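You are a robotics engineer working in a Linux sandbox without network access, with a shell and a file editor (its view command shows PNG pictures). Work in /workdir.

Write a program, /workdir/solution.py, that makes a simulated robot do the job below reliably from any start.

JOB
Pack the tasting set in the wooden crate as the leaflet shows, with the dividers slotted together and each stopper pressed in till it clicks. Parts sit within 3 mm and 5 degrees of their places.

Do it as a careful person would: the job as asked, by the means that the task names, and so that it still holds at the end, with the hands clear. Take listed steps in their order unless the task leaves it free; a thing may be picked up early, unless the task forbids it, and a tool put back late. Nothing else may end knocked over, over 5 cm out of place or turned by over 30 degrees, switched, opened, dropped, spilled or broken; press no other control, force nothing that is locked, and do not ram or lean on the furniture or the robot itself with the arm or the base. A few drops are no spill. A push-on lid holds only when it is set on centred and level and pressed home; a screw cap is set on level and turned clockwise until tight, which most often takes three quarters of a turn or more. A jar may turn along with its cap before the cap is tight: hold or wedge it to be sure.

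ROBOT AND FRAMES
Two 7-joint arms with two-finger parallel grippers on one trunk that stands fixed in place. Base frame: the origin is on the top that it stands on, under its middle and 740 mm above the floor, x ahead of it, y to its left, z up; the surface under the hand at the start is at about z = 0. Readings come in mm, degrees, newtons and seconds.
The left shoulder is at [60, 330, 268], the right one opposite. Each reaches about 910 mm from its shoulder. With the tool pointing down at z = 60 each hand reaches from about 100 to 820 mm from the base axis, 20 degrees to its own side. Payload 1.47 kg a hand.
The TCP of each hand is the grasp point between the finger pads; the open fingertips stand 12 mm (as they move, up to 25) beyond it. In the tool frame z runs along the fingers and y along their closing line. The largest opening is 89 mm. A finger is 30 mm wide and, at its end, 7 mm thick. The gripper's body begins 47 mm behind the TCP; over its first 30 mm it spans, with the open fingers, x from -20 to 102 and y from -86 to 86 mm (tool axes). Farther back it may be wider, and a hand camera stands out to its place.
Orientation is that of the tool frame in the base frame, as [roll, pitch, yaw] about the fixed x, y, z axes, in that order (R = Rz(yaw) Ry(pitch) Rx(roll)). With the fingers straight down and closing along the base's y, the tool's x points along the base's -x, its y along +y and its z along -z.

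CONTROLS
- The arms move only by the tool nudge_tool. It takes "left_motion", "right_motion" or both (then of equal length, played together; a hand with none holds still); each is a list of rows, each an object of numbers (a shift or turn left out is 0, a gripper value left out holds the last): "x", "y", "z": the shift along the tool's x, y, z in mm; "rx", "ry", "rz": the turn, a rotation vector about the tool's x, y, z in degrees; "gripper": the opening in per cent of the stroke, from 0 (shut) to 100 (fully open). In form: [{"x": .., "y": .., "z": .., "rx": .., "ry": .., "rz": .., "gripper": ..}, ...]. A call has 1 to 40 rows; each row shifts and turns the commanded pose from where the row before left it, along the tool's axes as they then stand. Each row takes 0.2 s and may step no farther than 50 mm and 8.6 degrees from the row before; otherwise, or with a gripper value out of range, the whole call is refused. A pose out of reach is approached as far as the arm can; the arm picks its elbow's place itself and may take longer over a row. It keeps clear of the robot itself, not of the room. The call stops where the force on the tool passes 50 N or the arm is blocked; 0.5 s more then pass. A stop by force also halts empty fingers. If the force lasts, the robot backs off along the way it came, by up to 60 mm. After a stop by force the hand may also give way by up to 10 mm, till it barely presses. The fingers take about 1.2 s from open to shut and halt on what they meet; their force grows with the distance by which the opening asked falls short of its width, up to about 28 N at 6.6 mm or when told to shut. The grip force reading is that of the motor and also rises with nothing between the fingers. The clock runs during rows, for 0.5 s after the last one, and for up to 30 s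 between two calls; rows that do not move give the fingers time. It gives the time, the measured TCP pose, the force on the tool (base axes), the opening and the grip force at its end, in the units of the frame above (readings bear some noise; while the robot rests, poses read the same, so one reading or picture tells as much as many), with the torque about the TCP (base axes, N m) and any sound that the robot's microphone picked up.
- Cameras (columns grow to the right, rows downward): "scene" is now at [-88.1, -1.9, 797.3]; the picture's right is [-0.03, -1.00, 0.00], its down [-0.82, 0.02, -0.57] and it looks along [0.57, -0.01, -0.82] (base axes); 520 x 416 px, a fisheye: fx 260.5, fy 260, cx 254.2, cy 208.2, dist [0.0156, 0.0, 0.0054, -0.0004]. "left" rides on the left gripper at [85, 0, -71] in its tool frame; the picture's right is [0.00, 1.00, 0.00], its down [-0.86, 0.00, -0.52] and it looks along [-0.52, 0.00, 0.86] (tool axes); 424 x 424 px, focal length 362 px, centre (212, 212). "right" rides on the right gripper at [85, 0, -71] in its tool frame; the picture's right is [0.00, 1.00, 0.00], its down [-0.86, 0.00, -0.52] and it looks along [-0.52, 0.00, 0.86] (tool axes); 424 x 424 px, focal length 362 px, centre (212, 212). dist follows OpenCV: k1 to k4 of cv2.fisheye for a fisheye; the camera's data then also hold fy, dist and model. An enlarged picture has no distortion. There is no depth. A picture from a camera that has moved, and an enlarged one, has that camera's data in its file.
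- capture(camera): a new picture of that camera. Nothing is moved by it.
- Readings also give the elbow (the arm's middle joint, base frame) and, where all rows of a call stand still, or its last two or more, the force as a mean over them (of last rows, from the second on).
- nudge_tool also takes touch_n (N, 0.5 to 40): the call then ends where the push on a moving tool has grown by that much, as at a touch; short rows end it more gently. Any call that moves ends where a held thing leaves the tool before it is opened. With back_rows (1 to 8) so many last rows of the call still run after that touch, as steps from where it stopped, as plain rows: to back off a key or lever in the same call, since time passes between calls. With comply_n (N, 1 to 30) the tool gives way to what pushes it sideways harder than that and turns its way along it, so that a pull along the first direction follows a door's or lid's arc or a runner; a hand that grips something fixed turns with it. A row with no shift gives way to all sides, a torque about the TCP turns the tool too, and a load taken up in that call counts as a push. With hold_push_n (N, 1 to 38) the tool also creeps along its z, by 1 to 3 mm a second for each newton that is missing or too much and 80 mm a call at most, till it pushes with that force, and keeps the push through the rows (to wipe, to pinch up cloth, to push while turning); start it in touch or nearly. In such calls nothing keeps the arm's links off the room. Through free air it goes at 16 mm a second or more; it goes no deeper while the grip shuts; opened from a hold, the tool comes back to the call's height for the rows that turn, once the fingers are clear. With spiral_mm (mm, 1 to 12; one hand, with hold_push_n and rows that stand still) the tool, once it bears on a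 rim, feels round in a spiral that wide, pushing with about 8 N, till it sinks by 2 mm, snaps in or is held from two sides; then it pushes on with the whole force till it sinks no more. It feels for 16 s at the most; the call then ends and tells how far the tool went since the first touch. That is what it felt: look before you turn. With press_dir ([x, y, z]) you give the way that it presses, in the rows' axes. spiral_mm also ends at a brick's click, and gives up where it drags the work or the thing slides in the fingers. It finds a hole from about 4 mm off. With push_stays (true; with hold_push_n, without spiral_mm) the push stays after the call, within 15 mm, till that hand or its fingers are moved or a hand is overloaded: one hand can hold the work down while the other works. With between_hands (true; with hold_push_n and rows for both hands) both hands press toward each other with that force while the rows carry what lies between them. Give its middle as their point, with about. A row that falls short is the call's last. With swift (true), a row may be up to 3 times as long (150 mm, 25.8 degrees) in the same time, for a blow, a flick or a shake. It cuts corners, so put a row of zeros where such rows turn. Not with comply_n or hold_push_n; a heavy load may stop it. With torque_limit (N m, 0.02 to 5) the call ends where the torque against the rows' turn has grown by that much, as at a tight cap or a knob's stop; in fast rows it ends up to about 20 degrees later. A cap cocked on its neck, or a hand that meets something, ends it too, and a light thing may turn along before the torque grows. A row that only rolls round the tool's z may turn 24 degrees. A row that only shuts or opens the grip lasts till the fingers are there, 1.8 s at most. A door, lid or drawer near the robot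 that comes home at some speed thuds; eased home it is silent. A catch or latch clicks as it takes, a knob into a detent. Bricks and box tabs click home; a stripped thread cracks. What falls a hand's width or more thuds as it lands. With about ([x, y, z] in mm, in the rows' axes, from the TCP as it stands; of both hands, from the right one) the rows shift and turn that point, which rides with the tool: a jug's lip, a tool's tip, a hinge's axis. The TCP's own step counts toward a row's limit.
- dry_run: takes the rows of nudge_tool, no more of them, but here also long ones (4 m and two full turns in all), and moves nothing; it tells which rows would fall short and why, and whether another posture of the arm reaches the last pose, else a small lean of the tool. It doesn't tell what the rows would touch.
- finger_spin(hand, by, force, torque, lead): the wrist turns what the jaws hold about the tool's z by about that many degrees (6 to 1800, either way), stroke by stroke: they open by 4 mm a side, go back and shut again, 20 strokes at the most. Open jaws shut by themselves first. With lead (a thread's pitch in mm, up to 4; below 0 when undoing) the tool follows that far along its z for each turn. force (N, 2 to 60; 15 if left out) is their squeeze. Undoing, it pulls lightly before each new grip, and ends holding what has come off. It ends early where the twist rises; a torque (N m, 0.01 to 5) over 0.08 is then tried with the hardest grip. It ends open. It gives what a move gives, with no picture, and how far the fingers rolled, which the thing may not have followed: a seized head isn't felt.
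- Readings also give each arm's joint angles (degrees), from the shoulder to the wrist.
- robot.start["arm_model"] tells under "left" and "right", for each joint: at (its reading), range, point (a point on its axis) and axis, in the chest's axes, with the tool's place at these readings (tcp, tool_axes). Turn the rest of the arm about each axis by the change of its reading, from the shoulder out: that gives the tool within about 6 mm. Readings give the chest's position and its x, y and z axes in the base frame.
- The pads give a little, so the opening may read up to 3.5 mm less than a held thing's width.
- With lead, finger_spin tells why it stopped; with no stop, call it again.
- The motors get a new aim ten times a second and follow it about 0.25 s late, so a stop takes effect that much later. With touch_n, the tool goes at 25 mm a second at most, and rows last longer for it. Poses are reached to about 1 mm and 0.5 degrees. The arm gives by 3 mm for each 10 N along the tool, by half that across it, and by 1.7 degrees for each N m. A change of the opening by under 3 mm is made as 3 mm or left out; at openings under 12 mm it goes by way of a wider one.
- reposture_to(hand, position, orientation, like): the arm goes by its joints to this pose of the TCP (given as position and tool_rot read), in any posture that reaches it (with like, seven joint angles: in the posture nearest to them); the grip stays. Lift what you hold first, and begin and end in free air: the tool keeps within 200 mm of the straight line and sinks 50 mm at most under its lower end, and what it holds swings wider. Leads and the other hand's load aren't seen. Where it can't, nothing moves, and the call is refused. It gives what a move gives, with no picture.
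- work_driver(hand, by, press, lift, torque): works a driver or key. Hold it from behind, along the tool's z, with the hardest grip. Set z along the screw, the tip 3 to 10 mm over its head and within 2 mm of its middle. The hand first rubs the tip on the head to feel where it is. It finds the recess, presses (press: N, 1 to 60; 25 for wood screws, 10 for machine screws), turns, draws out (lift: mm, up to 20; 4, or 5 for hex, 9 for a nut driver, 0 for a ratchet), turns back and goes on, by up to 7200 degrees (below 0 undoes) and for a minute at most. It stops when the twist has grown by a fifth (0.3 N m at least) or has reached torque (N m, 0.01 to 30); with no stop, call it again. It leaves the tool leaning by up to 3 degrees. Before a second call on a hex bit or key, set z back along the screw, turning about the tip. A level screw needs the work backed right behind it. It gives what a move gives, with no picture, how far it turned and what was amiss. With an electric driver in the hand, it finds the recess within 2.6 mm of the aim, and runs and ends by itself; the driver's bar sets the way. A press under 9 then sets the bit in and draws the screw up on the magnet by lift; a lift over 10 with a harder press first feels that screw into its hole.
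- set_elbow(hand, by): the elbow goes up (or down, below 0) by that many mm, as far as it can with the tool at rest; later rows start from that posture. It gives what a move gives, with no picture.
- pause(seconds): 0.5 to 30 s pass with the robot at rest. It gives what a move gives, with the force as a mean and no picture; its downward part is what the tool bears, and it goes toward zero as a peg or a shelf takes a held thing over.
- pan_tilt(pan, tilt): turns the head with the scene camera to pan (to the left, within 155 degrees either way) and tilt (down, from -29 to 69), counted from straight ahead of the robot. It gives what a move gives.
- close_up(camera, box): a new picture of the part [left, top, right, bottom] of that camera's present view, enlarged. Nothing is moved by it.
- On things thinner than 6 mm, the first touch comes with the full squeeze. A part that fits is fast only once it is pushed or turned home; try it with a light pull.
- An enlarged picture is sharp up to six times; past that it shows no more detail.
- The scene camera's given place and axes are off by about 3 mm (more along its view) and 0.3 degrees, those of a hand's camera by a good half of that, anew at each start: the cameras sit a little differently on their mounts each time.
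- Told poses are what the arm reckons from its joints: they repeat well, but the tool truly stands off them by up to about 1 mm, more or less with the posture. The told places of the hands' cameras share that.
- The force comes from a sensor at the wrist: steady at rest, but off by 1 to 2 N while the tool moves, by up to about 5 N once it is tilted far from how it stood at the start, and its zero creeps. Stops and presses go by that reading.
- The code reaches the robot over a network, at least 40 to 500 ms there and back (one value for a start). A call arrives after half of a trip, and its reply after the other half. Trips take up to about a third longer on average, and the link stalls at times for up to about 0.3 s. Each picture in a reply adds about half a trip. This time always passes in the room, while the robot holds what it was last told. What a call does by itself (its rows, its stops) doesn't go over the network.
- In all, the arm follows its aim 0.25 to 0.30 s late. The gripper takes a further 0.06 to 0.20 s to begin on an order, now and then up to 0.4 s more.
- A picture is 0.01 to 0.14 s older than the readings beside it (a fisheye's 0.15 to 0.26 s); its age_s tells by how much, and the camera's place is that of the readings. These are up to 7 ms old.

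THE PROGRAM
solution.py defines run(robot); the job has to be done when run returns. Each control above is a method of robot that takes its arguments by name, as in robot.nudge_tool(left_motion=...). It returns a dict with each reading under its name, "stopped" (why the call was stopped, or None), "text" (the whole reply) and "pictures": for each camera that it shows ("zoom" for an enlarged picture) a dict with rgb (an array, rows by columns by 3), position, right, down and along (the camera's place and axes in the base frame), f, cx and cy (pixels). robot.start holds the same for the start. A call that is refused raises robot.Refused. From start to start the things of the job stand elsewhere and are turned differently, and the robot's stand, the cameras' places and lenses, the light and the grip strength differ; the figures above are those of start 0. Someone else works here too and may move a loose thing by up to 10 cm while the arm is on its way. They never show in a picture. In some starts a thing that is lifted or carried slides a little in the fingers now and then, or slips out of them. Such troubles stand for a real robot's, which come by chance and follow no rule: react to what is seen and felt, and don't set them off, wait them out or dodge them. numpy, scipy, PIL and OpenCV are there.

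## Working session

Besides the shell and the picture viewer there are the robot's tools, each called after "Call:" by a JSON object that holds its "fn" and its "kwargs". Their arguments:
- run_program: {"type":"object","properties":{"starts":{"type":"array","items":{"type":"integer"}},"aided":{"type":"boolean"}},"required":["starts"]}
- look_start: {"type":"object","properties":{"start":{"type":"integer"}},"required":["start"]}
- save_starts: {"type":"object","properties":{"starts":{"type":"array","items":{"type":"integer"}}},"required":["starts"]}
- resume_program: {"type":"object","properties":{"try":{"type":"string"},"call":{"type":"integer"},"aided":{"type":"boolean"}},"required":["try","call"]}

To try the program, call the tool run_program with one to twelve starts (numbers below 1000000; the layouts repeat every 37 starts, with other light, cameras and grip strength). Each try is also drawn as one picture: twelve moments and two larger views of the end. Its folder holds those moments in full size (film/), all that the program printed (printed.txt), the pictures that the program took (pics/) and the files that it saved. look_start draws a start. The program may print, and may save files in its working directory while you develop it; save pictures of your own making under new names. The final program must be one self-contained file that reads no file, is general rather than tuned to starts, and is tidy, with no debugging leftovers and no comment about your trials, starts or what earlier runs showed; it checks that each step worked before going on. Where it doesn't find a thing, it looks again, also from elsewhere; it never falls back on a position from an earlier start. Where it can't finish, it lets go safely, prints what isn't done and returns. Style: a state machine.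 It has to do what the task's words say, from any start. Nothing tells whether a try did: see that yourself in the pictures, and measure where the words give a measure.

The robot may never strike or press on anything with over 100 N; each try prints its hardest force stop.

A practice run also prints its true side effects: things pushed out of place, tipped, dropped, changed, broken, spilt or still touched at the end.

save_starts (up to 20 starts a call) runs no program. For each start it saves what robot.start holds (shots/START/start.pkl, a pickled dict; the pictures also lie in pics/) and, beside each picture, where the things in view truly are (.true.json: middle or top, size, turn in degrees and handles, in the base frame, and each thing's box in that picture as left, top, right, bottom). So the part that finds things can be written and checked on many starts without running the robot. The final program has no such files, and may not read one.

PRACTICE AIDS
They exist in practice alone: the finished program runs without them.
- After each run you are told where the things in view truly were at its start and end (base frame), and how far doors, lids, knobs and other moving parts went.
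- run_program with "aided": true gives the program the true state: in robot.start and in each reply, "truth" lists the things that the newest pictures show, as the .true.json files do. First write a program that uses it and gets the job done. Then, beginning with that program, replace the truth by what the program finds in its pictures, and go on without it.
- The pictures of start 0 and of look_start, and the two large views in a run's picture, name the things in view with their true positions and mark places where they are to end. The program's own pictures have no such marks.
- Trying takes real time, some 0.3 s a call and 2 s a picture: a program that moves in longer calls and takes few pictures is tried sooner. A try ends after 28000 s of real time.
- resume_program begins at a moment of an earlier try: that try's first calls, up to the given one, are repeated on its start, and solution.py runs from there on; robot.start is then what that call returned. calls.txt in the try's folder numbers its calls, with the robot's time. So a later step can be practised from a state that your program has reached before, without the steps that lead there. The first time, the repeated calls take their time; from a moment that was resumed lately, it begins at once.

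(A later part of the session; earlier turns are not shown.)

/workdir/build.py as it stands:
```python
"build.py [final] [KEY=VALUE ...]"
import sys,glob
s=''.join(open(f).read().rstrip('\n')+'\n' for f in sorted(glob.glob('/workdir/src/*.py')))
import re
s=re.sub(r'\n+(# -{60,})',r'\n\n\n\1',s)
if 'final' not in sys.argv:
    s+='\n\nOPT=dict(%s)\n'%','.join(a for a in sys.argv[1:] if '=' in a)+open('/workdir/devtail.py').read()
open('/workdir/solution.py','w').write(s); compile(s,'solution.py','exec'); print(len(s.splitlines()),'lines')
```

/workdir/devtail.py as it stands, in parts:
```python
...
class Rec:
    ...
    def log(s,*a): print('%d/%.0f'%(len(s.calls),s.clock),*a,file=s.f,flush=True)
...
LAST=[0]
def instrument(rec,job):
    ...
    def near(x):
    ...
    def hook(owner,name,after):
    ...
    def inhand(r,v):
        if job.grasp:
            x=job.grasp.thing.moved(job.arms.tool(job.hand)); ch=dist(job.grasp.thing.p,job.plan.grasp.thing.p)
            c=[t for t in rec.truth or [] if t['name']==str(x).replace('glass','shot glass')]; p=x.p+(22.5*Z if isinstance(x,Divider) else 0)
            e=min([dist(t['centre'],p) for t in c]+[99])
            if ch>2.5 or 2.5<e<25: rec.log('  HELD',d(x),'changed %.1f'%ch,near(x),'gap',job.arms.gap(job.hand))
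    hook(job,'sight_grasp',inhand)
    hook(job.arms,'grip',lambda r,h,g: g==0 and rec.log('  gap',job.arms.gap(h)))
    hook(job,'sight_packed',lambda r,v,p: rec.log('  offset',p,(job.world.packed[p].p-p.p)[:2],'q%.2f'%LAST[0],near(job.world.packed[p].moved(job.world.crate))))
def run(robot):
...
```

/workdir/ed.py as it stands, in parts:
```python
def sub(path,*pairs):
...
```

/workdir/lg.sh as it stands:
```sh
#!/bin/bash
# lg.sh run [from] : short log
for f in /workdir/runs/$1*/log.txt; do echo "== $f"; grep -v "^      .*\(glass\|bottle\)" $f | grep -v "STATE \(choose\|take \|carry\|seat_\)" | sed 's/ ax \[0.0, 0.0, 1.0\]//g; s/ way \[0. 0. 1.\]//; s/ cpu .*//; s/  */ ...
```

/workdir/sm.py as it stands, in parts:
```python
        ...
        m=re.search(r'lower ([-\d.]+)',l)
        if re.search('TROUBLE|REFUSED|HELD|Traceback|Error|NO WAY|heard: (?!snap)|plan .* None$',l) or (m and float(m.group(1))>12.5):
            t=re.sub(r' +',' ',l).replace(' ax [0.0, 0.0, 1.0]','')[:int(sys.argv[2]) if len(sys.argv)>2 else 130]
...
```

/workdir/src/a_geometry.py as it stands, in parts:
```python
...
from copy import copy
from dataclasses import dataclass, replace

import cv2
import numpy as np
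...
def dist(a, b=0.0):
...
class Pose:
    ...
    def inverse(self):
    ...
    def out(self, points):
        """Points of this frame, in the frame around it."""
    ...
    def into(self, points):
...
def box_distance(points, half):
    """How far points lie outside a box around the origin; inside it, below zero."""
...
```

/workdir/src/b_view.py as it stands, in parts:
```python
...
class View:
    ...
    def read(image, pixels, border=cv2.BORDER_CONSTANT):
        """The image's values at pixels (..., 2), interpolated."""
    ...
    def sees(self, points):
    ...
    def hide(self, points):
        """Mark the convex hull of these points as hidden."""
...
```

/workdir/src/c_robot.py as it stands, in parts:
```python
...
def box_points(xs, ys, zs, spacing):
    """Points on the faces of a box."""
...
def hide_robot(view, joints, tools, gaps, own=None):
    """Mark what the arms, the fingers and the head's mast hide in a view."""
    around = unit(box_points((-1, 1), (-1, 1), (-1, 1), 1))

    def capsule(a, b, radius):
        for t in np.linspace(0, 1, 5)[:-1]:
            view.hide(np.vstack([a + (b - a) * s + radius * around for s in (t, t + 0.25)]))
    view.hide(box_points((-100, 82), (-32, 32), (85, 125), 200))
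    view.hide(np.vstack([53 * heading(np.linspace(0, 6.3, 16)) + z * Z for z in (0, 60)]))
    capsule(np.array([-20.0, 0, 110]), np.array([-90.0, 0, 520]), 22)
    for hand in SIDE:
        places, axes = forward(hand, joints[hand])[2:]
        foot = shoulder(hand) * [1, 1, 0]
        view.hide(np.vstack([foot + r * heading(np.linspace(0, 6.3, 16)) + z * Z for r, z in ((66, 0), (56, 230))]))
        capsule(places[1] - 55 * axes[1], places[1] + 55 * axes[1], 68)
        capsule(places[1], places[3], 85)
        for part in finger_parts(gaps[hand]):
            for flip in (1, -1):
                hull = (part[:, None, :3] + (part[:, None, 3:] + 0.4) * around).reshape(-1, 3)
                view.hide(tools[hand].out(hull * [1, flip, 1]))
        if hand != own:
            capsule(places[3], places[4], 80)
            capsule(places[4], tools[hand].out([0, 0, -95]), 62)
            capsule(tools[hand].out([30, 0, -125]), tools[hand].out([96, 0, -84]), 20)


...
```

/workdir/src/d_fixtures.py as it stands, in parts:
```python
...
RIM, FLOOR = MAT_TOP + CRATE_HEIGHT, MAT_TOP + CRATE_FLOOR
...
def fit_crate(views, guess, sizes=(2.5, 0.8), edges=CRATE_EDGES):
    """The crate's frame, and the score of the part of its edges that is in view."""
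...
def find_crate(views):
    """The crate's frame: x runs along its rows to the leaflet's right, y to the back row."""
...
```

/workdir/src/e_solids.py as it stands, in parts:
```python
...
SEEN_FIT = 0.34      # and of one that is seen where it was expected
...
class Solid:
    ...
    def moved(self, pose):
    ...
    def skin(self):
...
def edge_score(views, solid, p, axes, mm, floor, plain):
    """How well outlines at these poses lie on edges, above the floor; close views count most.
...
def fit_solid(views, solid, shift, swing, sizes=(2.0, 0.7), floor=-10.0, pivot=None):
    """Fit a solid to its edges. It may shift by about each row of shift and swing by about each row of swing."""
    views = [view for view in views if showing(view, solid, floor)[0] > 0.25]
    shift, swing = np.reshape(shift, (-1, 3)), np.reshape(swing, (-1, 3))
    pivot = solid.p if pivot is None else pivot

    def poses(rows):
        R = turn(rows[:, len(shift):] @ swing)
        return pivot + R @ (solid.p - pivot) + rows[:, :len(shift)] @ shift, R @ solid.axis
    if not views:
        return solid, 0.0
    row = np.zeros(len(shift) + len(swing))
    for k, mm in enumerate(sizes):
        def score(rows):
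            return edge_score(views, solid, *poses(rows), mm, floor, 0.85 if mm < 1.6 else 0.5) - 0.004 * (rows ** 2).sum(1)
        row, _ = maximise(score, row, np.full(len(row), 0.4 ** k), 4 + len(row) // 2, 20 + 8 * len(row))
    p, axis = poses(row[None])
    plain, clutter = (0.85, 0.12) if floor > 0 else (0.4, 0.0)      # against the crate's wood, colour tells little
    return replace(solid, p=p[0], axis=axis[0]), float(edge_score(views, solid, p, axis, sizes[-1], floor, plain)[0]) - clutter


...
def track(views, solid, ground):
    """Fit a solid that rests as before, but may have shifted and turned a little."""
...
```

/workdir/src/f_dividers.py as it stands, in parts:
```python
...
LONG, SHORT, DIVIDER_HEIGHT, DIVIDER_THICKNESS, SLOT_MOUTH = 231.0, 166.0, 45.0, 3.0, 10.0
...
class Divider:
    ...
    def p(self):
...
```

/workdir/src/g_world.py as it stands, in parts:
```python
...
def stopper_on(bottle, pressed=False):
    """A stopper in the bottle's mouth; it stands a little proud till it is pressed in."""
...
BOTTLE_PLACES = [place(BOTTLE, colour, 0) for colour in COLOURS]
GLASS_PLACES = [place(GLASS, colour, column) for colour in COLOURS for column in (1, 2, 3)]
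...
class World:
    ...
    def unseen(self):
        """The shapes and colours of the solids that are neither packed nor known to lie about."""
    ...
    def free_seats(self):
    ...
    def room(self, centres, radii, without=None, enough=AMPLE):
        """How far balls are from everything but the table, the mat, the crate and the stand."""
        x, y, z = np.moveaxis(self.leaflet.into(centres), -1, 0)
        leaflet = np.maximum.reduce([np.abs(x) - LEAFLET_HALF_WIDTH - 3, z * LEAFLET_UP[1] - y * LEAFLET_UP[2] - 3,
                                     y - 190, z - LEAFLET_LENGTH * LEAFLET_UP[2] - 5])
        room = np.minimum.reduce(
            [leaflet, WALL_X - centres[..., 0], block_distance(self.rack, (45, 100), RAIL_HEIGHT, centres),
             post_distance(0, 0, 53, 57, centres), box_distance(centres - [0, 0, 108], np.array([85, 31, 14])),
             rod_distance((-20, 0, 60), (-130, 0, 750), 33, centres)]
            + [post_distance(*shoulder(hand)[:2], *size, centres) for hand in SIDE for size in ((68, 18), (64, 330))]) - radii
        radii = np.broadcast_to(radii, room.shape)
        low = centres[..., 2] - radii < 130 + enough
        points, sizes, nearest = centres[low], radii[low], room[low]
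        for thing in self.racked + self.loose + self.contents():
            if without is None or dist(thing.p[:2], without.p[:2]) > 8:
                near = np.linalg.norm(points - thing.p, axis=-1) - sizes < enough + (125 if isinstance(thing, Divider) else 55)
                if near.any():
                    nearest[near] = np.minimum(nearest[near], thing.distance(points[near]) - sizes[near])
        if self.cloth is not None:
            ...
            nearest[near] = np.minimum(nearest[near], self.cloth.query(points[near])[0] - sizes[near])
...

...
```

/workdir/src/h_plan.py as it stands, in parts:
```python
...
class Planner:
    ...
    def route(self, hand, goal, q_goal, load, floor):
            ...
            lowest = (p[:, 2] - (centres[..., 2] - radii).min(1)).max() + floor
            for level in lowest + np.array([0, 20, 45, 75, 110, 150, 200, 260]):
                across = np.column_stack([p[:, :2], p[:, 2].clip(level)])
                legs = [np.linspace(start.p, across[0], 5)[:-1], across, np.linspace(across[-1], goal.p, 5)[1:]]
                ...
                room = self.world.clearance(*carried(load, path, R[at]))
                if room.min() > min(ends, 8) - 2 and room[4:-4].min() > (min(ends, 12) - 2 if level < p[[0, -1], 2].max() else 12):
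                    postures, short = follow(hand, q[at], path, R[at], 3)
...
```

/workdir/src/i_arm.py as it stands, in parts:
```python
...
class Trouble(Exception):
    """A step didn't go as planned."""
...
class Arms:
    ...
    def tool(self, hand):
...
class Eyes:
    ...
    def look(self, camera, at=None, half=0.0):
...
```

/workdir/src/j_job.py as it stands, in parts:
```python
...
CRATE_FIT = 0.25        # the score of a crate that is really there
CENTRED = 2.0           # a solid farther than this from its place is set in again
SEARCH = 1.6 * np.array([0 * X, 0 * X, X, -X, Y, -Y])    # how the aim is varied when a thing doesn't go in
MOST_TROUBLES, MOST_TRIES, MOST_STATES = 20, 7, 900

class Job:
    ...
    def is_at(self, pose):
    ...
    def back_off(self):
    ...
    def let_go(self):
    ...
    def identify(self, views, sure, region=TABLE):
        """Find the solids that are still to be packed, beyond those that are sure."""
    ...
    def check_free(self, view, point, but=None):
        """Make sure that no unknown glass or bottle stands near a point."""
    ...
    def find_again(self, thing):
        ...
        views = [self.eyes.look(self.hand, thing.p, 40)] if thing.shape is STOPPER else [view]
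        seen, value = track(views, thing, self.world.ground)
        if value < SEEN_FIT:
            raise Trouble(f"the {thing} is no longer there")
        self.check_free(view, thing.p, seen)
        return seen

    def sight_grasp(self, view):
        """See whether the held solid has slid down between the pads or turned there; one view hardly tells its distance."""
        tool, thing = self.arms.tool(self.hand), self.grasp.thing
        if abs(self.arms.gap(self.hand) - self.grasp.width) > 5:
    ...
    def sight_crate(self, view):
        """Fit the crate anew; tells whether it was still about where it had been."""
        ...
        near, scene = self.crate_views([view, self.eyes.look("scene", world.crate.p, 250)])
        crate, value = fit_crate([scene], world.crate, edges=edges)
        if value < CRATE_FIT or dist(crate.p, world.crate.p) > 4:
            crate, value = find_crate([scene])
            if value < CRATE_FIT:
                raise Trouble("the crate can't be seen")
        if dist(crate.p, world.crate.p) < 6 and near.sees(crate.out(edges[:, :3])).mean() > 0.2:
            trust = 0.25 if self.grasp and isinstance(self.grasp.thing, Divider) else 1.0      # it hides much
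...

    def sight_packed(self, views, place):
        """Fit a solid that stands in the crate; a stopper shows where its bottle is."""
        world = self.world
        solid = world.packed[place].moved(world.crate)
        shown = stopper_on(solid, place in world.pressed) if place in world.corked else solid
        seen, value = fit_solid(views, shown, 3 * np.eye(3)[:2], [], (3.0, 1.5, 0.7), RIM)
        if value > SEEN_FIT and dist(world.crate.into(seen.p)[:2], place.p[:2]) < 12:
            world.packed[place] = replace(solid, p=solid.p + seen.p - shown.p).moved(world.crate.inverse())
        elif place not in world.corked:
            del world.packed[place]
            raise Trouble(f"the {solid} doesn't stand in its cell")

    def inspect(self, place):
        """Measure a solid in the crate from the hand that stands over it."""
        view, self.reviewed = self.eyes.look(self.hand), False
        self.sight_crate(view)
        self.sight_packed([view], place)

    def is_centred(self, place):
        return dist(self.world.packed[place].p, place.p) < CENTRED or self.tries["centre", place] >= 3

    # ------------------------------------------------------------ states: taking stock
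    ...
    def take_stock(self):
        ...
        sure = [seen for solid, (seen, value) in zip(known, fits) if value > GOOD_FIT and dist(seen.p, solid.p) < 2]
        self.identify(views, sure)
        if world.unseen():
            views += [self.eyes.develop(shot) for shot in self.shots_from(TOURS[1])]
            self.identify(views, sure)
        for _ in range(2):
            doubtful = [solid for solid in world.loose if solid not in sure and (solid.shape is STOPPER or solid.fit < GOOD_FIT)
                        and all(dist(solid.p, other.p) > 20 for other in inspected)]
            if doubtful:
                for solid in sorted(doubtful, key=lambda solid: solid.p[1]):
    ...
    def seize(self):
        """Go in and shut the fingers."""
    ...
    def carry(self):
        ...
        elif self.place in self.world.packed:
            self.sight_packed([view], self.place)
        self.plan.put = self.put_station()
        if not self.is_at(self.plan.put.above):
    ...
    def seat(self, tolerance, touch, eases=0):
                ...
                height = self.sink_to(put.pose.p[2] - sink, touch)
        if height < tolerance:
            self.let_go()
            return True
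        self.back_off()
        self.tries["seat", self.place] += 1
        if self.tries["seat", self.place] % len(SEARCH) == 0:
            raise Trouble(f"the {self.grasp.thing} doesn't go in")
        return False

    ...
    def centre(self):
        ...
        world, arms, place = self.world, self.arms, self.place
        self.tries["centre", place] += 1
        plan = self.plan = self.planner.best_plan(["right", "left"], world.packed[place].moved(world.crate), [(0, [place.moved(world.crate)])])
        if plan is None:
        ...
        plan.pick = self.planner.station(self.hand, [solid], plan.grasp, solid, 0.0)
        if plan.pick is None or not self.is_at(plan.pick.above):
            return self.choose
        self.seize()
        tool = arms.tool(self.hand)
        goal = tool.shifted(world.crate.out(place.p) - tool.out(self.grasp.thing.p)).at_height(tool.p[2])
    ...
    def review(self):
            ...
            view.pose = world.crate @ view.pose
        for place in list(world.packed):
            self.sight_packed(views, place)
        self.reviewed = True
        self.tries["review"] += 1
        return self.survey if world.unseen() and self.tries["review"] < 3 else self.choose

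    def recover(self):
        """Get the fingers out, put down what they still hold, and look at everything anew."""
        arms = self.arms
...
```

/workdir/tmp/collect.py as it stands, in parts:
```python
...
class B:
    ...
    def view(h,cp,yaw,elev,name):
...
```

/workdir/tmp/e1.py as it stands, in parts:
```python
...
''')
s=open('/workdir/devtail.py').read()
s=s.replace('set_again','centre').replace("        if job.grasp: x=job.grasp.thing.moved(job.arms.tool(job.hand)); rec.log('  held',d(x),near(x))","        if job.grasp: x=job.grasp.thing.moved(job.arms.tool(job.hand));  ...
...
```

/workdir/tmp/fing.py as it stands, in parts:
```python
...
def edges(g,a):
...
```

```bash
cd /workdir && cat ed.py && cat > tmp/e6.py <<'E'
from ed import sub
sub('c','view.hide(box_points((-100, 82), (-32, 32), (85, 125), 200))','view.hide(box_points((-100, 76), (-28, 28), (95, 108), 200))')
sub('g','box_distance(centres - [0, 0, 108], np.array([85, 31, 14]))','box_distance(centres - [0, 0, 104], np.array([80, 30, 12]))')
sub('e','''    plain, clutter = (0.85, 0.12) if floor > 0 else (0.4, 0.0)      # against the crate's wood, colour tells little
    return replace(solid, p=p[0], axis=axis[0]), float(edge_score(views, solid, p, axis, sizes[-1], floor, plain)[0]) - clutter
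''','''    coloured, plain = (edge_score(views, solid, p, axis, sizes[-1], floor, part)[0] for part in (0.4, 0.85))
    on_wood = floor > 0 or solid.colour == "orange"      # there, colour tells little
    return replace(solid, p=p[0], axis=axis[0]), float(max(coloured, on_wood * (plain - 0.12)))
''')
sub('h','''            for level in lowest + np.array([0, 20, 45, 75, 110, 150, 200, 260]):
''','''            for least, level in product((12, min(ends, 12) - 2), lowest + np.array([0, 20, 45, 75, 110, 150, 200, 260])):
''','''room[4:-4].min() > (min(ends, 12) - 2 if level < p[[0, -1], 2].max() else 12):''','''room[4:-4].min() > (min(ends, 12) - 2 if level < p[[0, -1], 2].max() else least):''')
sub('a','from dataclasses import dataclass, replace\n','from dataclasses import dataclass, replace\nfrom itertools import product\n')
sub('j','MOST_TROUBLES, MOST_TRIES, MOST_STATES = 20, 7, 900','MOST_TROUBLES, MOST_TRIES, MOST_STATES = 20, 12, 900',
'''        seen, value = track(views, thing, self.world.ground)
        if value < SEEN_FIT:
            raise Trouble(f"the {thing} is no longer there")
        self.check_free(view, thing.p, seen)
''','''        seen, value = track(views, thing, self.world.ground)
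        if value < SEEN_FIT:
            seen, value = track([self.eyes.look("scene", thing.p, 110)], thing, self.world.ground)
            if value < SEEN_FIT or dist(seen.p, thing.p) > 3:
                self.planner.failed[self.hand].append(self.plan.pick.pose)
                raise Trouble(f"the {thing} isn't seen where it was")
            seen = thing
        self.check_free(view, thing.p, seen)
''',
'''        crate, value = fit_crate([scene], world.crate, edges=edges)
        if value < CRATE_FIT or dist(crate.p, world.crate.p) > 4:
            crate, value = find_crate([scene])
            if value < CRATE_FIT:
                raise Trouble("the crate can't be seen")
''','''        clearest = scene if scene.sees(world.crate.out(edges[:, :3])).mean() > 0.15 else near
        crate, value = fit_crate([clearest], world.crate, edges=edges)
        if value < CRATE_FIT or dist(crate.p, world.crate.p) > 4:
            crate, value = find_crate([clearest])
            if value < CRATE_FIT:
                raise Trouble("the crate can't be seen")
''',
'''        if dist(crate.p, world.crate.p) < 6 and near.sees''','''        if dist(crate.p, world.crate.p) < 6 and clearest is scene and near.sees''',
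'''    def sight_packed(self, views, place):
        """Fit a solid that stands in the crate; a stopper shows where its bottle is."""
        world = self.world
        solid = world.packed[place].moved(world.crate)
        shown = stopper_on(solid, place in world.pressed) if place in world.corked else solid
        seen, value = fit_solid(views, shown, 3 * np.eye(3)[:2], [], (3.0, 1.5, 0.7), RIM)
        if value > SEEN_FIT and dist(world.crate.into(seen.p)[:2], place.p[:2]) < 12:
            world.packed[place] = replace(solid, p=solid.p + seen.p - shown.p).moved(world.crate.inverse())
        elif place not in world.corked:
            del world.packed[place]
            raise Trouble(f"the {solid} doesn't stand in its cell")

    def inspect(self, place):
        """Measure a solid in the crate from the hand that stands over it."""
        view, self.reviewed = self.eyes.look(self.hand), False
        self.sight_crate(view)
        self.sight_packed([view], place)
''','''    def sight_packed(self, views, place):
        """The solid in a place of the crate, in the crate's frame, if it shows. A stopper tells where its bottle is."""
        world = self.world
        solid = world.packed.get(place, place).moved(world.crate)
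        shown = stopper_on(solid, place in world.pressed) if place in world.corked else solid
        seen, value = fit_solid(views, shown, 3 * np.eye(3)[:2], [], (3.0, 1.5, 0.7), RIM)
        if value > SEEN_FIT and dist(world.crate.into(seen.p)[:2], place.p[:2]) < 9:
            return replace(solid, p=solid.p + seen.p - shown.p).moved(world.crate.inverse())
        return None

    def measure(self, view, place):
        if self.grasp:
            view.hide(self.grasp.thing.moved(self.arms.tool(self.hand)).skin())
        self.world.packed[place] = self.sight_packed([view], place) or self.world.packed[place]

    def inspect(self, place):
        """Measure a solid in the crate from the hand that stands over it."""
        view, self.reviewed = self.eyes.look(self.hand), False
        self.sight_crate(view)
        self.measure(view, place)
''',
'''            self.sight_packed([view], self.place)
        self.plan.put''','''            self.measure(view, self.place)
        self.plan.put''',
'''        self.identify(views, sure)
        if world.unseen():
''','''        self.identify(views, sure)
        for place in BOTTLE_PLACES + GLASS_PLACES:      # and another thing into its cell
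            if place not in world.packed and (place.shape, place.colour) in world.unseen() and not world.free_seats():
                seen = self.sight_packed(views, place)
                if seen and all(dist(solid.p, world.crate.out(seen.p)) > 20 for solid in world.loose):
                    world.packed[place] = seen
        if world.unseen():
''',
'''        if height < tolerance:
            self.let_go()
            return True
        self.back_off()
        self.tries["seat", self.place] += 1
''','''        if height < tolerance:
            self.let_go()
            return True
        self.back_off()
        if height > DIVIDER_HEIGHT + 10:
            raise Trouble(f"something is in the way of the {self.grasp.thing}")
        self.tries["seat", self.place] += 1
''',
'''        if plan.pick is None or not self.is_at(plan.pick.above):
            return self.choose
        self.seize()
        tool''','''        if self.is_centred(place) or plan.pick is None or not self.is_at(plan.pick.above):
            return self.choose
        self.seize()
        tool''',
'''        self.tries["centre", place] += 1
        plan = self.plan =''','''        self.tries["centre", place] += 1
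        plan = self.plan =''',
'''self.tries["centre", place] >= 3''','''self.tries["centre", place] > 3''',
'''        for place in list(world.packed):
            self.sight_packed(views, place)
        self.reviewed = True
''','''        for place in list(world.packed):
            seen = self.sight_packed(views, place)
            if seen is None and place not in world.corked:
                del world.packed[place]
            elif seen and dist(seen.p, place.p) > CENTRED + 1:
                world.packed[place] = seen
        self.reviewed = True
''')
E
python3 tmp/e6.py && python3 - <<'E'
s=open('/workdir/devtail.py').read()
s=s.replace("""hook(job,'sight_packed',lambda r,v,p: rec.log('  offset',p,(job.world.packed[p].p-p.p)[:2],'q%.2f'%LAST[0],near(job.world.packed[p].moved(job.world.crate))))""",
"""hook(job,'sight_packed',lambda r,v,p: rec.log('  offset',p,(r.p-p.p)[:2],'q%.2f'%LAST[0],near(r.moved(job.world.crate))) if r else rec.log('  UNSEEN',p,len(v),'views q%.2f'%LAST[0]))""")
open('/workdir/devtail.py','w').write(s)
s=open('/workdir/sm.py').read().replace("'TROUBLE|","'TROUBLE|UNSEEN|"); open('/workdir/sm.py','w').write(s)
E
cat tmp/sol.py | head -30; time python3 tmp/sol.py 2>&1 | tail -30
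```

```text
def sub(path,*pairs):
    path='/workdir/src/'+[f for f in __import__('os').listdir('/workdir/src') if f.startswith(path)][0] if '/' not in path and '.' not in path else path
    s=open(path).read()
    for a,b in zip(pairs[::2],pairs[1::2]):
        assert s.count(a)==1,(s.count(a),a)
        s=s.replace(a,b)
    open(path,'w').write(s)
exec(open('/workdir/dev.py').read())
import os
for a in sys.argv[1:]:
    if '=' in a: exec(a)
class J: pass
def setup(s):
    V=cached_dataset(s); S=[V['SL'],V['SR']]; H=[V[n] for n in 'ABCD']; w=World()
    f='/workdir/tmp/fix_%d.pkl'%s
    if not os.path.exists(f):
        crate,q=find_crate(S); mat,qm=find_mat(S); C,qc=fit_crate([V['C']],crate,(5,2.5,.8)); mat,_=fit_mat(H,mat); cor=register(S,C,mat)
        for v in S: v.pose=cor@v.pose
        leaf,_=find_leaflet(S+H,mat); stand=find_stand(S+H,mat)[0]; cloth=find_cloth(S+H)
        pickle.dump(([(x.p,x.R) for x in (C,mat,leaf,stand,S[0].pose,S[1].pose)],cloth),open(f,'wb'))
    P_,cloth=pickle.load(open(f,'rb')); w.crate,w.mat,w.leaflet,w.stand,S[0].pose,S[1].pose=[Pose(*x) for x in P_]; w.cloth=cKDTree(cloth) if len(cloth) else None
    j=J(); j.world=w; return j,H+S
if __name__=='__main__':
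  Q=[];E=[]
  for s in [int(a) for a in sys.argv[1:] if '=' not in a] or STARTS:
    j,V=setup(s); T=alltruth(s); t0=time.time(); Job.identify(j,V,[]); found=j.world.loose; log=[]
    for t in T:
        if 'bottle' in t['name'] or 'glass' in t['name']:
            c=[f for f in found if f.colour in t['name'] and f.shape.name in t['name']]
            if not c: log.append('MISSING '+t['name']); continue
            f=min(c,key=lambda f:dist(f.p,t['centre'])); e=f.p-t['centre']; et=np.degrees(f.tilt)-t['tilt']
            if dist(e)>3 or abs(et)>4: log.append('%s %s e=%s tilt %d/%.0f q%.2f'%(f,t['centre'],e,t['tilt'],np.degrees(f.tilt),f.fit))
            else: Q.append(f.fit); E.append(dist(e))
    print(s,'%.0fs'%(time.time()-t0),' | '.join(log),'ST',[(*f.p.round().astype(int).tolist(),round(np.degrees(f.tilt)),round(f.fit,2)) for f in found if f.shape is STOPPER])
  print('q pct',np.percentile(Q,[0,2,5,10,50]).round(2).tolist(),'err',np.percentile(E,[50,90,100]).round(2).tolist(),len(Q))
37 9s green glass [77.0, -59.0, 30.0] e=[ 3.4 -0.8  0. ] tilt 0/0 q0.57 ST [(140, 56, 12, 0, 0.46), (198, 33, 21, 0, 0.45), (97, 8, 13, 66, 0.54)]
40 8s  ST [(242, -88, 21, 0, 0.51), (187, -102, 12, 90, 0.62), (162, -52, 12, 180, 0.6)]
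42 9s  ST [(157, 30, 12, 0, 0.55), (221, 37, 21, 69, 0.66), (227, 188, 35, 67, 0.57)]
44 8s  ST [(213, 15, 21, 0, 0.51), (173, 38, 12, 0, 0.53), (227, 187, 36, 77, 0.46)]
47 8s blue bottle [327.0, -394.0, 27.0] e=[-0.2 -2.5 -1.9] tilt 84/85 q0.64 ST [(138, -9, 12, 0, 0.47), (196, -48, 21, 0, 0.55), (178, 24, 24, 0, 0.63)]
48 7s  ST [(226, 31, 24, 0, 0.56), (190, -108, 12, 0, 0.48), (225, 90, 30, 67, 0.5)]
55 8s  ST [(164, -103, 12, 0, 0.61), (235, -65, 21, 0, 0.48), (228, -25, 24, 0, 0.55)]
56 7s  ST [(190, -75, 12, 0, 0.52), (238, -55, 21, 0, 0.52), (227, 91, 30, 66, 0.62)]
57 9s  ST [(139, 54, 12, 0, 0.58), (222, 30, 21, 0, 0.38), (136, 6, 12, 0, 0.57)]
58 8s green glass [212.0, -340.0, 39.0] e=[0.3 3.1 0. ] tilt 0/0 q0.53 ST [(84, -103, 16, 54, 0.51), (187, -115, 21, 67, 0.53), (175, 41, 30, 63, 0.58)]
63 7s blue glass [182.0, -194.0, 34.0] e=[-4.6  0.7 -4. ] tilt 16/0 q0.61 ST [(139, -44, 12, 0, 0.59), (182, -45, 12, 0, 0.48), (220, -107, 21, 0, 0.6)]
65 8s blue glass [445.0, -320.0, 19.0] e=[-1.   1.9  1.3] tilt 87/82 q0.67 ST [(185, 11, 12, 0, 0.43), (132, 60, 12, 72, 0.64), (169, 55, 12, 180, 0.53)]
q pct [0.44, 0.48, 0.49, 0.51, 0.57] err [1.43, 2.25, 2.91] 115
real	1m37.302s
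user	1m36.790s
sys	0m0.398s
```

```bash
cd /workdir && python3 build.py most=8 && nproc
```

```text
2335 lines
2
```

Call:
{"fn": "run_program", "kwargs": {"starts": [4,5,7,8,9,10,11,12,13,14,15,16], "aided": true}}

```text
start 4: the simulator could not run this start; take another

start 5: the program ran to its end; ended at 1874 s after 1069 calls; force stops 0; side effects: none; picture: runs/025_start5/film.png
truly, at the start (base frame, mm): wooden crate middle [365.0, 130.0, 35.0], turned -90.0 degrees; long divider middle [405.0, 398.0, 32.0], turned -90.0 degrees; long divider middle [445.0, 398.0, 32.0], turned -90.0 degrees; short divider middle [285.0, 390.0, 32.0], turned -90.0 degrees; short divider middle [325.0, 390.0, 32.0], turned -90.0 degrees; short divider middle [365.0, 390.0, 32.0], turned -90.0 degrees; blue bottle middle [357.0, -234.0, 57.0], turned 90.0 degrees; blue shot glass middle [270.0, -42.0, 39.0], turned 90.0 degrees; blue shot glass middle [357.0, -106.0, 39.0], turned 90.0 degrees; blue shot glass middle [444.0, -170.0, 39.0], turned 90.0 degrees; green bottle middle [570.0, -252.0, 22.0], turned 87.0 degrees; green shot glass middle [110.0, -215.0, 30.0], turned -9.0 degrees; green shot glass middle [357.0, -42.0, 39.0], turned 90.0 degrees; green shot glass middle [444.0, -106.0, 39.0], turned 90.0 degrees; orange bottle middle [294.0, -187.0, 57.0], turned -67.0 degrees; orange shot glass middle [444.0, -42.0, 39.0], turned 90.0 degrees
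truly, at the end (base frame, mm): wooden crate middle [365.0, 131.0, 35.0], turned -90.0 degrees; long divider middle [336.0, 130.0, 38.0], turned -90.0 degrees; long divider middle [393.0, 130.0, 38.0], turned -90.0 degrees; short divider middle [365.0, 187.0, 38.0], turned -180.0 degrees; short divider middle [365.0, 130.0, 38.0], turned -180.0 degrees; short divider middle [364.0, 73.0, 38.0], turned -180.0 degrees; blue bottle middle [422.0, 217.0, 63.0], turned 90.0 degrees; blue shot glass middle [422.0, 102.0, 45.0], turned 155.0 degrees; blue shot glass middle [422.0, 158.0, 45.0], turned 119.0 degrees; blue shot glass middle [423.0, 45.0, 45.0], turned 75.0 degrees; green bottle middle [365.0, 217.0, 63.0], turned 56.0 degrees; green shot glass middle [365.0, 45.0, 45.0], turned 96.0 degrees; green shot glass middle [364.0, 159.0, 45.0], turned 90.0 degrees; green shot glass middle [365.0, 102.0, 45.0], turned 120.0 degrees; orange bottle middle [308.0, 216.0, 63.0], turned -67.0 degrees; orange shot glass middle [307.0, 159.0, 45.0], turned 90.0 degrees
Trouble in state take: the fingers didn't get hold of the blue glass
The tasting set is packed.
calls 1069 clock 1874.4 cpu 198

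start 7: the program ran to its end; ended at 1476 s after 702 calls; force stops 0; side effects: none; picture: runs/025_start7/film.png
truly, at the start (base frame, mm): wooden crate middle [365.0, 130.0, 35.0], turned -90.0 degrees; long divider middle [405.0, 398.0, 32.0], turned -90.0 degrees; long divider middle [445.0, 398.0, 32.0], turned -90.0 degrees; short divider middle [285.0, 390.0, 32.0], turned -90.0 degrees; short divider middle [325.0, 390.0, 32.0], turned -90.0 degrees; short divider middle [365.0, 390.0, 32.0], turned -90.0 degrees; blue bottle middle [411.0, -350.0, 24.0], turned 172.0 degrees; blue shot glass middle [117.0, -103.0, 30.0], turned 41.0 degrees; blue shot glass middle [357.0, -106.0, 39.0], turned 90.0 degrees; blue shot glass middle [444.0, -170.0, 39.0], turned 90.0 degrees; green bottle middle [494.0, -254.0, 57.0], turned -121.0 degrees; green shot glass middle [260.0, -188.0, 39.0], turned -90.0 degrees; green shot glass middle [357.0, -42.0, 39.0], turned 90.0 degrees; green shot glass middle [560.0, -143.0, 20.0], turned 89.0 degrees; orange bottle middle [206.0, -340.0, 22.0], turned 175.0 degrees; orange shot glass middle [444.0, -42.0, 39.0], turned 90.0 degrees
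truly, at the end (base frame, mm): wooden crate middle [366.0, 130.0, 35.0], turned -90.0 degrees; long divider middle [338.0, 131.0, 38.0], turned -90.0 degrees; long divider middle [445.0, 398.0, 32.0], turned -90.0 degrees; short divider middle [285.0, 390.0, 32.0], turned -90.0 degrees; short divider middle [325.0, 390.0, 32.0], turned -90.0 degrees; short divider middle [365.0, 390.0, 32.0], turned -90.0 degrees; blue bottle middle [411.0, -350.0, 24.0], turned 172.0 degrees; blue shot glass middle [117.0, -103.0, 30.0], turned 41.0 degrees; blue shot glass middle [357.0, -106.0, 39.0], turned 90.0 degrees; blue shot glass middle [444.0, -170.0, 39.0], turned 90.0 degrees; green bottle middle [494.0, -254.0, 57.0], turned -121.0 degrees; green shot glass middle [260.0, -188.0, 39.0], turned -90.0 degrees; green shot glass middle [357.0, -42.0, 39.0], turned 90.0 degrees; green shot glass middle [560.0, -143.0, 20.0], turned 89.0 degrees; orange bottle middle [206.0, -340.0, 22.0], turned 175.0 degrees; orange shot glass middle [444.0, -42.0, 39.0], turned 90.0 degrees
Trouble in state take: the long divider is no longer there
Trouble in state take: the long divider is no longer there
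Trouble in state take: the long divider is no longer there
Trouble in state take: the long divider is no longer there
Trouble in state take: the long divider is no longer there
Trouble in state take: the long divider is no longer there
Trouble in state take: the long divider is no longer there
Trouble in state take: the long divider is no longer there
Trouble in state take: the long divider is no longer there
Not done: long divider not seated, short divider not seated, short divider not seated, short divider not seated, orange bottle not packed, green bottle not packed, blue bottle not packed, orange glass not packed, orange glass not packed, orange glass not packed, green glass not packed, green glass not packed, green glass not packed, blue glass not packed, blue glass not packed, blue glass not packed, stopper of the orange bottle not clicked in, stopper of the green bottle not clicked in, stopper of the blue bottle not clicked in
calls 702 clock 1476.5 cpu 195

start 8: the simulator could not run this start; take another

start 9: the program ran to its end; ended at 550 s after 238 calls; force stops 0; side effects: divider short is still touched; picture: runs/025_start9/film.png
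truly, at the start (base frame, mm): wooden crate middle [365.0, 80.0, 35.0], turned -90.0 degrees; long divider middle [405.0, 348.0, 32.0], turned -90.0 degrees; long divider middle [445.0, 348.0, 32.0], turned -90.0 degrees; short divider middle [285.0, 340.0, 32.0], turned -90.0 degrees; short divider middle [325.0, 340.0, 32.0], turned -90.0 degrees; short divider middle [365.0, 340.0, 32.0], turned -90.0 degrees; blue bottle middle [567.0, -270.0, 22.0], turned -85.0 degrees; blue shot glass middle [253.0, -218.0, 39.0], turned 5.0 degrees; blue shot glass middle [357.0, -156.0, 39.0], turned 90.0 degrees; blue shot glass middle [444.0, -220.0, 39.0], turned 90.0 degrees; green bottle middle [406.0, -303.0, 57.0], turned 149.0 degrees; green shot glass middle [144.0, -103.0, 30.0], turned -117.0 degrees; green shot glass middle [357.0, -92.0, 39.0], turned 90.0 degrees; green shot glass middle [444.0, -156.0, 39.0], turned 90.0 degrees; orange bottle middle [216.0, -302.0, 57.0], turned -60.0 degrees; orange shot glass middle [470.0, -77.0, 39.0], turned -2.0 degrees
truly, at the end (base frame, mm): wooden crate middle [365.0, 80.0, 35.0], turned -90.0 degrees; long divider middle [337.0, 80.0, 38.0], turned -90.0 degrees; long divider middle [394.0, 81.0, 38.0], turned -90.0 degrees; short divider middle [285.0, 340.0, 102.0], turned -90.0 degrees; short divider middle [325.0, 340.0, 32.0], turned -90.0 degrees; short divider middle [365.0, 340.0, 32.0], turned -90.0 degrees; blue bottle middle [567.0, -270.0, 22.0], turned -85.0 degrees; green bottle middle [406.0, -303.0, 57.0], turned 149.0 degrees; green shot glass middle [144.0, -103.0, 30.0], turned -117.0 degrees; orange shot glass middle [143.0, -190.0, 30.0], turned 100.0 degrees; orange shot glass middle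 [345.0, -228.0, 39.0], turned 133.0 degrees; cork stopper middle [185.0, -3.0, 13.0], turned -143.0 degrees; cork stopper middle [227.0, 25.0, 24.0], turned 90.0 degrees; grey work board middle [355.0, 80.0, 12.0], turned -90.0 degrees; tasting set leaflet middle [628.0, 81.0, 133.0], turned -92.0 degrees
Trouble in state carry: the short divider can't be put there as it is held
Trouble in state recover: no way leads there
Trouble in state recover: no way leads there
Trouble in state recover: no way leads there
Trouble in state recover: no way leads there
Trouble in state recover: no way leads there
Trouble in state recover: no way leads there
Trouble in state recover: no way leads there
Trouble in state recover: no way leads there
The hand could not be cleared: no way leads there
Not done: short divider not seated, short divider not seated, short divider not seated, orange bottle not packed, green bottle not packed, blue bottle not packed, orange glass not packed, orange glass not packed, orange glass not packed, green glass not packed, green glass not packed, green glass not packed, blue glass not packed, blue glass not packed, blue glass not packed, stopper of the orange bottle not clicked in, stopper of the green bottle not clicked in, stopper of the blue bottle not clicked in
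calls 238 clock 547.9 cpu 166

start 10: the simulator could not run this start; take another

start 11: the simulator could not run this start; take another

start 12: the simulator could not run this start; take another

start 13: the simulator could not run this start; take another

start 14: the program ran to its end; ended at 2366 s after 1191 calls; force stops 0; side effects: none; picture: runs/025_start14/film.png
truly, at the start (base frame, mm): wooden crate middle [365.0, 130.0, 35.0], turned -90.0 degrees; long divider middle [405.0, 398.0, 32.0], turned -90.0 degrees; long divider middle [445.0, 398.0, 32.0], turned -90.0 degrees; short divider middle [285.0, 390.0, 32.0], turned -90.0 degrees; short divider middle [325.0, 390.0, 32.0], turned -90.0 degrees; short divider middle [365.0, 390.0, 32.0], turned -90.0 degrees; blue bottle middle [367.0, -259.0, 57.0], turned -110.0 degrees; blue shot glass middle [99.0, -57.0, 30.0], turned 125.0 degrees; blue shot glass middle [357.0, -106.0, 39.0], turned 90.0 degrees; blue shot glass middle [486.0, -104.0, 39.0], turned -89.0 degrees; green bottle middle [464.0, -240.0, 57.0], turned 150.0 degrees; green shot glass middle [254.0, -68.0, 39.0], turned 65.0 degrees; green shot glass middle [357.0, -42.0, 39.0], turned 90.0 degrees; green shot glass middle [422.0, -109.0, 39.0], turned -171.0 degrees; orange bottle middle [269.0, -347.0, 22.0], turned -175.0 degrees; orange shot glass middle [444.0, -42.0, 39.0], turned 90.0 degrees
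truly, at the end (base frame, mm): wooden crate middle [367.0, 131.0, 35.0], turned -90.0 degrees; long divider middle [339.0, 131.0, 38.0], turned -90.0 degrees; long divider middle [396.0, 131.0, 38.0], turned -90.0 degrees; short divider middle [367.0, 187.0, 38.0], turned 180.0 degrees; short divider middle [367.0, 130.0, 38.0], turned 180.0 degrees; short divider middle [367.0, 74.0, 38.0], turned 180.0 degrees; blue bottle middle [424.0, 216.0, 63.0], turned -110.0 degrees; blue shot glass middle [425.0, 45.0, 45.0], turned 155.0 degrees; blue shot glass middle [424.0, 159.0, 45.0], turned 90.0 degrees; blue shot glass middle [424.0, 102.0, 45.0], turned -104.0 degrees; green bottle middle [367.0, 216.0, 63.0], turned 147.0 degrees; green shot glass middle [367.0, 101.0, 45.0], turned 68.0 degrees; green shot glass middle [368.0, 159.0, 45.0], turned 120.0 degrees; green shot glass middle [367.0, 46.0, 45.0], turned -155.0 degrees; orange bottle middle [311.0, 217.0, 63.0], turned -78.0 degrees; orange shot glass middle [310.0, 159.0, 45.0], turned 75.0 degrees
Trouble in state take: stopped in row 5 (right hand): the held thing left the tool; the commanded pose is now the measured one
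Trouble in state take: stopped in row 5 (right hand): the held thing left the tool; the commanded pose is now the measured one
Trouble in state take: stopped in row 5 (right hand): the held thing left the tool; the commanded pose is now the measured one
The tasting set is packed.
calls 1191 clock 2365.8 cpu 199

start 15: the simulator could not run this start; take another

start 16: the program ran to its end; ended at 554 s after 237 calls; force stops 0; side effects: divider short is still touched; picture: runs/025_start16/film.png
truly, at the start (base frame, mm): wooden crate middle [365.0, 80.0, 35.0], turned -90.0 degrees; long divider middle [405.0, 348.0, 32.0], turned -90.0 degrees; long divider middle [445.0, 348.0, 32.0], turned -90.0 degrees; short divider middle [285.0, 340.0, 32.0], turned -90.0 degrees; short divider middle [325.0, 340.0, 32.0], turned -90.0 degrees; short divider middle [365.0, 340.0, 32.0], turned -90.0 degrees; blue bottle middle [357.0, -284.0, 57.0], turned 90.0 degrees; blue shot glass middle [252.0, -141.0, 39.0], turned -111.0 degrees; blue shot glass middle [357.0, -156.0, 39.0], turned 90.0 degrees; blue shot glass middle [495.0, -237.0, 39.0], turned -27.0 degrees; green bottle middle [464.0, -318.0, 57.0], turned 163.0 degrees; green shot glass middle [93.0, -196.0, 30.0], turned -126.0 degrees; green shot glass middle [357.0, -92.0, 39.0], turned 90.0 degrees; green shot glass middle [421.0, -158.0, 39.0], turned -75.0 degrees; orange bottle middle [285.0, -270.0, 57.0], turned -2.0 degrees; orange shot glass middle [444.0, -92.0, 39.0], turned 90.0 degrees
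truly, at the end (base frame, mm): wooden crate middle [365.0, 81.0, 35.0], turned -90.0 degrees; long divider middle [336.0, 81.0, 38.0], turned -90.0 degrees; long divider middle [394.0, 82.0, 38.0], turned -90.0 degrees; short divider middle [285.0, 340.0, 101.0], turned -90.0 degrees; short divider middle [325.0, 340.0, 32.0], turned -90.0 degrees; short divider middle [365.0, 340.0, 32.0], turned -90.0 degrees; blue bottle middle [357.0, -284.0, 57.0], turned 90.0 degrees; blue shot glass middle [495.0, -237.0, 39.0], turned -27.0 degrees; green bottle middle [464.0, -318.0, 57.0], turned 163.0 degrees; green shot glass middle [93.0, -196.0, 30.0], turned -126.0 degrees; orange bottle middle [285.0, -270.0, 57.0], turned -2.0 degrees; orange shot glass middle [357.0, -220.0, 39.0], turned 90.0 degrees; cork stopper middle [227.0, 80.0, 24.0], turned 90.0 degrees; cork stopper middle [183.0, 7.0, 13.0], turned -124.0 degrees; grey work board middle [355.0, 80.0, 12.0], turned -90.0 degrees; tasting set leaflet middle [622.0, 80.0, 133.0], turned -90.0 degrees
Trouble in state carry: the short divider can't be put there as it is held
Trouble in state recover: no way leads there
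Trouble in state recover: no way leads there
Trouble in state recover: no way leads there
Trouble in state recover: no way leads there
Trouble in state recover: no way leads there
Trouble in state recover: no way leads there
Trouble in state recover: no way leads there
Trouble in state recover: no way leads there
The hand could not be cleared: no way leads there
Not done: short divider not seated, short divider not seated, short divider not seated, orange bottle not packed, green bottle not packed, blue bottle not packed, orange glass not packed, orange glass not packed, orange glass not packed, green glass not packed, green glass not packed, green glass not packed, blue glass not packed, blue glass not packed, blue glass not packed, stopper of the orange bottle not clicked in, stopper of the green bottle not clicked in, stopper of the blue bottle not clicked in
calls 237 clock 551.9 cpu 157
```

```bash
cd /workdir; ls -d runs/025*; ls runs/025_start4 2>/dev/null; free -g; df -h /workdir | tail -1; du -sh runs tmp; W=200 ./lg.sh 025_start7 1 45; W=220 ./lg.sh 025_start9 18 30
```

```text
runs/025_start10
runs/025_start11
runs/025_start12
runs/025_start13
runs/025_start14
runs/025_start15
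runs/025_start16
runs/025_start4
runs/025_start5
runs/025_start7
runs/025_start8
runs/025_start9
log.txt
pics
printed.txt
solution.py
               total        used        free      shared  buff/cache   available
Mem:               3           0           3           0           0           3
Swap:              0           0           0
/dev/vda        252G  3.8G   78G   5% /
1.6G	runs
685M	tmp
== /workdir/runs/025_start7/log.txt
0/0 STATE begin
10/29 REPOSTURE right
10/29 STATE survey
15/31 crate find_crate [366.2 128.8] -90.1 q0.60 [array([365., 130.])]
15/31 mat [355.9 129.2] q0.34
19/45 drift right [-20. -2. 11. -0. 10. 0. -12.] [-48. -49. 1. 137. -4. 87. 43.]
46/82 crate survey [366.5 129. ] -90.0 q0.62 [array([365., 130.])]
46/82 STATE take_stock
46/82 identify 8 views; unseen [] 
 stopper [213.4 15.2 21. ] q0.56 
 stopper [173.5 38.3 12. ] q0.60 
 stopper [229.1 188.6 29.7] ax [-0.03, -0.91, 0.42] q0.58 
93/170 identify 17 views; unseen [] 
 stopper [212.3 15.4 21. ] q0.56 
 stopper [172.3 38.4 12. ] q0.58 
 stopper [227.5 184.9 24. ] q0.47 
93/170 STATE find_rack
97/188 REPOSTURE right
103/206 drift left [-29. -3. 26. -1. 17. 3. -15.] [ -5. -33. -1. 151. 3. 62. -97.]
110/226 rack ['short divider [365.3 389. 9. ] yaw -90.0', 'short divider [285.4 387.3 9. ] yaw -90.1', 'short divider [325.2 389.6 9. ] yaw -90.1', 'long divider [405. 397.9 9. ] yaw -90.1', 'long div
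110/226 plan long divider [405. 397.9 9. ] yaw -90.1 left b0 w3 c0/11/4 lean 0/0 to long divider [338. 129. 63.] yaw -90.0
117/236 div long divider [407.9 396.8 9. ] yaw -89.8 q0.28 err [ 2.9 -1.2 -0.5] tilt 0
120/244 gap 3.1
133/264 crate sight_crate [367.1 128.9] -90.1 q0.60 [array([365., 130.])]
138/375 lower -0.1 xy [-0.5 -0.4] F [-0.5, -0.2, 0.6]
141/380 STATE tamp_divider
145/387 gap 0.0
148/394 lower 0.4 xy [-0. -0.3] F [0.0, -0.1, 0.3]
150/397 plan long divider [445.1 398.1 9. ] yaw -90.2 left b0 w3 c0/7/0 lean 0/0 to long divider [395. 129.4 63. ] yaw -90.1
157/403 div long divider [448.3 396.6 9. ] yaw -89.8 q0.23 err [ 3.3 -1.4 -0.5] tilt 0
157/403 TROUBLE take the long divider is no longer there
157/403 STATE recover
158/405 STATE survey
163/416 REPOSTURE left
165/416 crate find_crate [367.4 128.6] -90.1 q0.64 [array([366., 130.])]
165/416 mat [356.8 129.2] q0.35
190/464 drift right [-29. -4. 18. -0. 16. 1. -17.] [ 49. -44. 2. 136. -6. 82. 51.]
196/473 drift right [ 26. -3. -16. -0. -16. 1. 17.] [-21. -49. -1. 141. 4. 76. -22.]
197/473 crate survey [367.1 129.4] -90.1 q0.62 [array([366., 130.])]
197/473 STATE take_stock
197/473 identify 8 views; unseen []
197/473 STATE find_rack
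203/490 REPOSTURE right
217/525 rack ['short divider [365.7 388.4 9. ] yaw -89.9', 'short divider [325.7 388.2 9. ] yaw -89.9', 'short divider [285.4 389.5 9. ] yaw -89.8', 'long divider [445.5 397.7 9. ] yaw -90.0']
217/525 plan long divider [445.5 397.7 9. ] yaw -90.0 left b0 w3 c0/11/4 lean 0/0 to long divider [395.6 129.3 63. ] yaw -90.1
== /workdir/runs/025_start9/log.txt
101/198 drift right [ 72. -10. -61. -1. -16. 2. 13.] [ -78. -8. 0. 105. 0. 82. -108.]
102/200 REPOSTURE right
115/225 rack ['short divider [364.6 339. 9. ] yaw -89.8', 'short divider [324.6 338.9 9. ] yaw -90.0', 'short divider [284.7 339. 9. ] yaw -90.1', 'long divider [404.4 347.8 9. ] yaw -89.9', 'long divider [444.3 347.9 9.
115/225 plan long divider [404.4 347.8 9. ] yaw -89.9 left b0 w3 c0/11/5 lean 0/0 to long divider [336.7 80.1 63. ] yaw -90.1
122/236 div long divider [404.8 346.9 9. ] yaw -89.9 q0.45 err [-0.2 -1.1 -0.5] tilt 0
126/251 gap 2.8
140/377 lower 0.1 xy [ 0.6 -0. ] F [0.0, -0.2, 0.8]
143/382 STATE tamp_divider
148/391 gap 0.0
151/398 lower 0.2 xy [0.2 0. ] F [0.4, -0.2, 0.6]
153/401 plan long divider [444.3 347.9 9. ] yaw -89.9 left b0 w3 c0/7/0 lean 0/0 to long divider [393.5 79.6 63. ] yaw -90.0
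160/408 div long divider [444.7 346.9 9. ] yaw -90.0 q0.38 err [-0.3 -1.1 -0.5] tilt 0
163/417 gap 2.8
177/443 lower 0.1 xy [-0.1 -0.1] F [-0.3, 0.1, 0.3]
180/448 STATE tamp_divider
186/458 gap 0.0
191/468 lower 0.3 xy [ 0.6 -1. ] F [0.4, -0.4, 0.7]
193/471 plan short divider [284.7 339. 9. ] yaw -90.1 right b0 w3 c0/11/5 lean 0/0 to short divider [365.5 136.8 63. ] yaw 0.0
198/485 REPOSTURE left
206/501 div short divider [284.7 338.3 9. ] yaw -89.8 q0.50 err [-0.3 -1.7 -0.5] tilt 0
209/510 gap 2.8
213/515 NO ROUTE [284.2 338.3 127.5] [365.6 136.8 181.2]
214/515 DRY right hand would fall short: row 1 (row 1: the arm is stretched; short by 102.0 mm and 0.0 degrees; no clear posture reaches the last pose from here; it does with the tool turned by [30.0, 0.0, 0.0] degrees a
214/515 NO ROUTE [284.2 338.3 127.5] [365.6 136.8 181.2]
214/515 NO WAY [365.6 136.8 181.2]
214/515 NO ROUTE [284.2 338.3 127.5] [365.4 136.8 181.2]
215/515 DRY right hand would fall short: row 1 (row 1: the arm is stretched; short by 102.0 mm and 0.0 degrees; no clear posture reaches the last pose from here; it does with the tool turned by [30.0, 0.0, 0.0] degrees a
215/515 NO ROUTE [284.2 338.3 127.5] [365.4 136.8 181.2]
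215/515 NO WAY [365.4 136.8 181.2]
215/515 NO ROUTE [284.2 338.3 127.5] [365.6 136.8 181.2]
```

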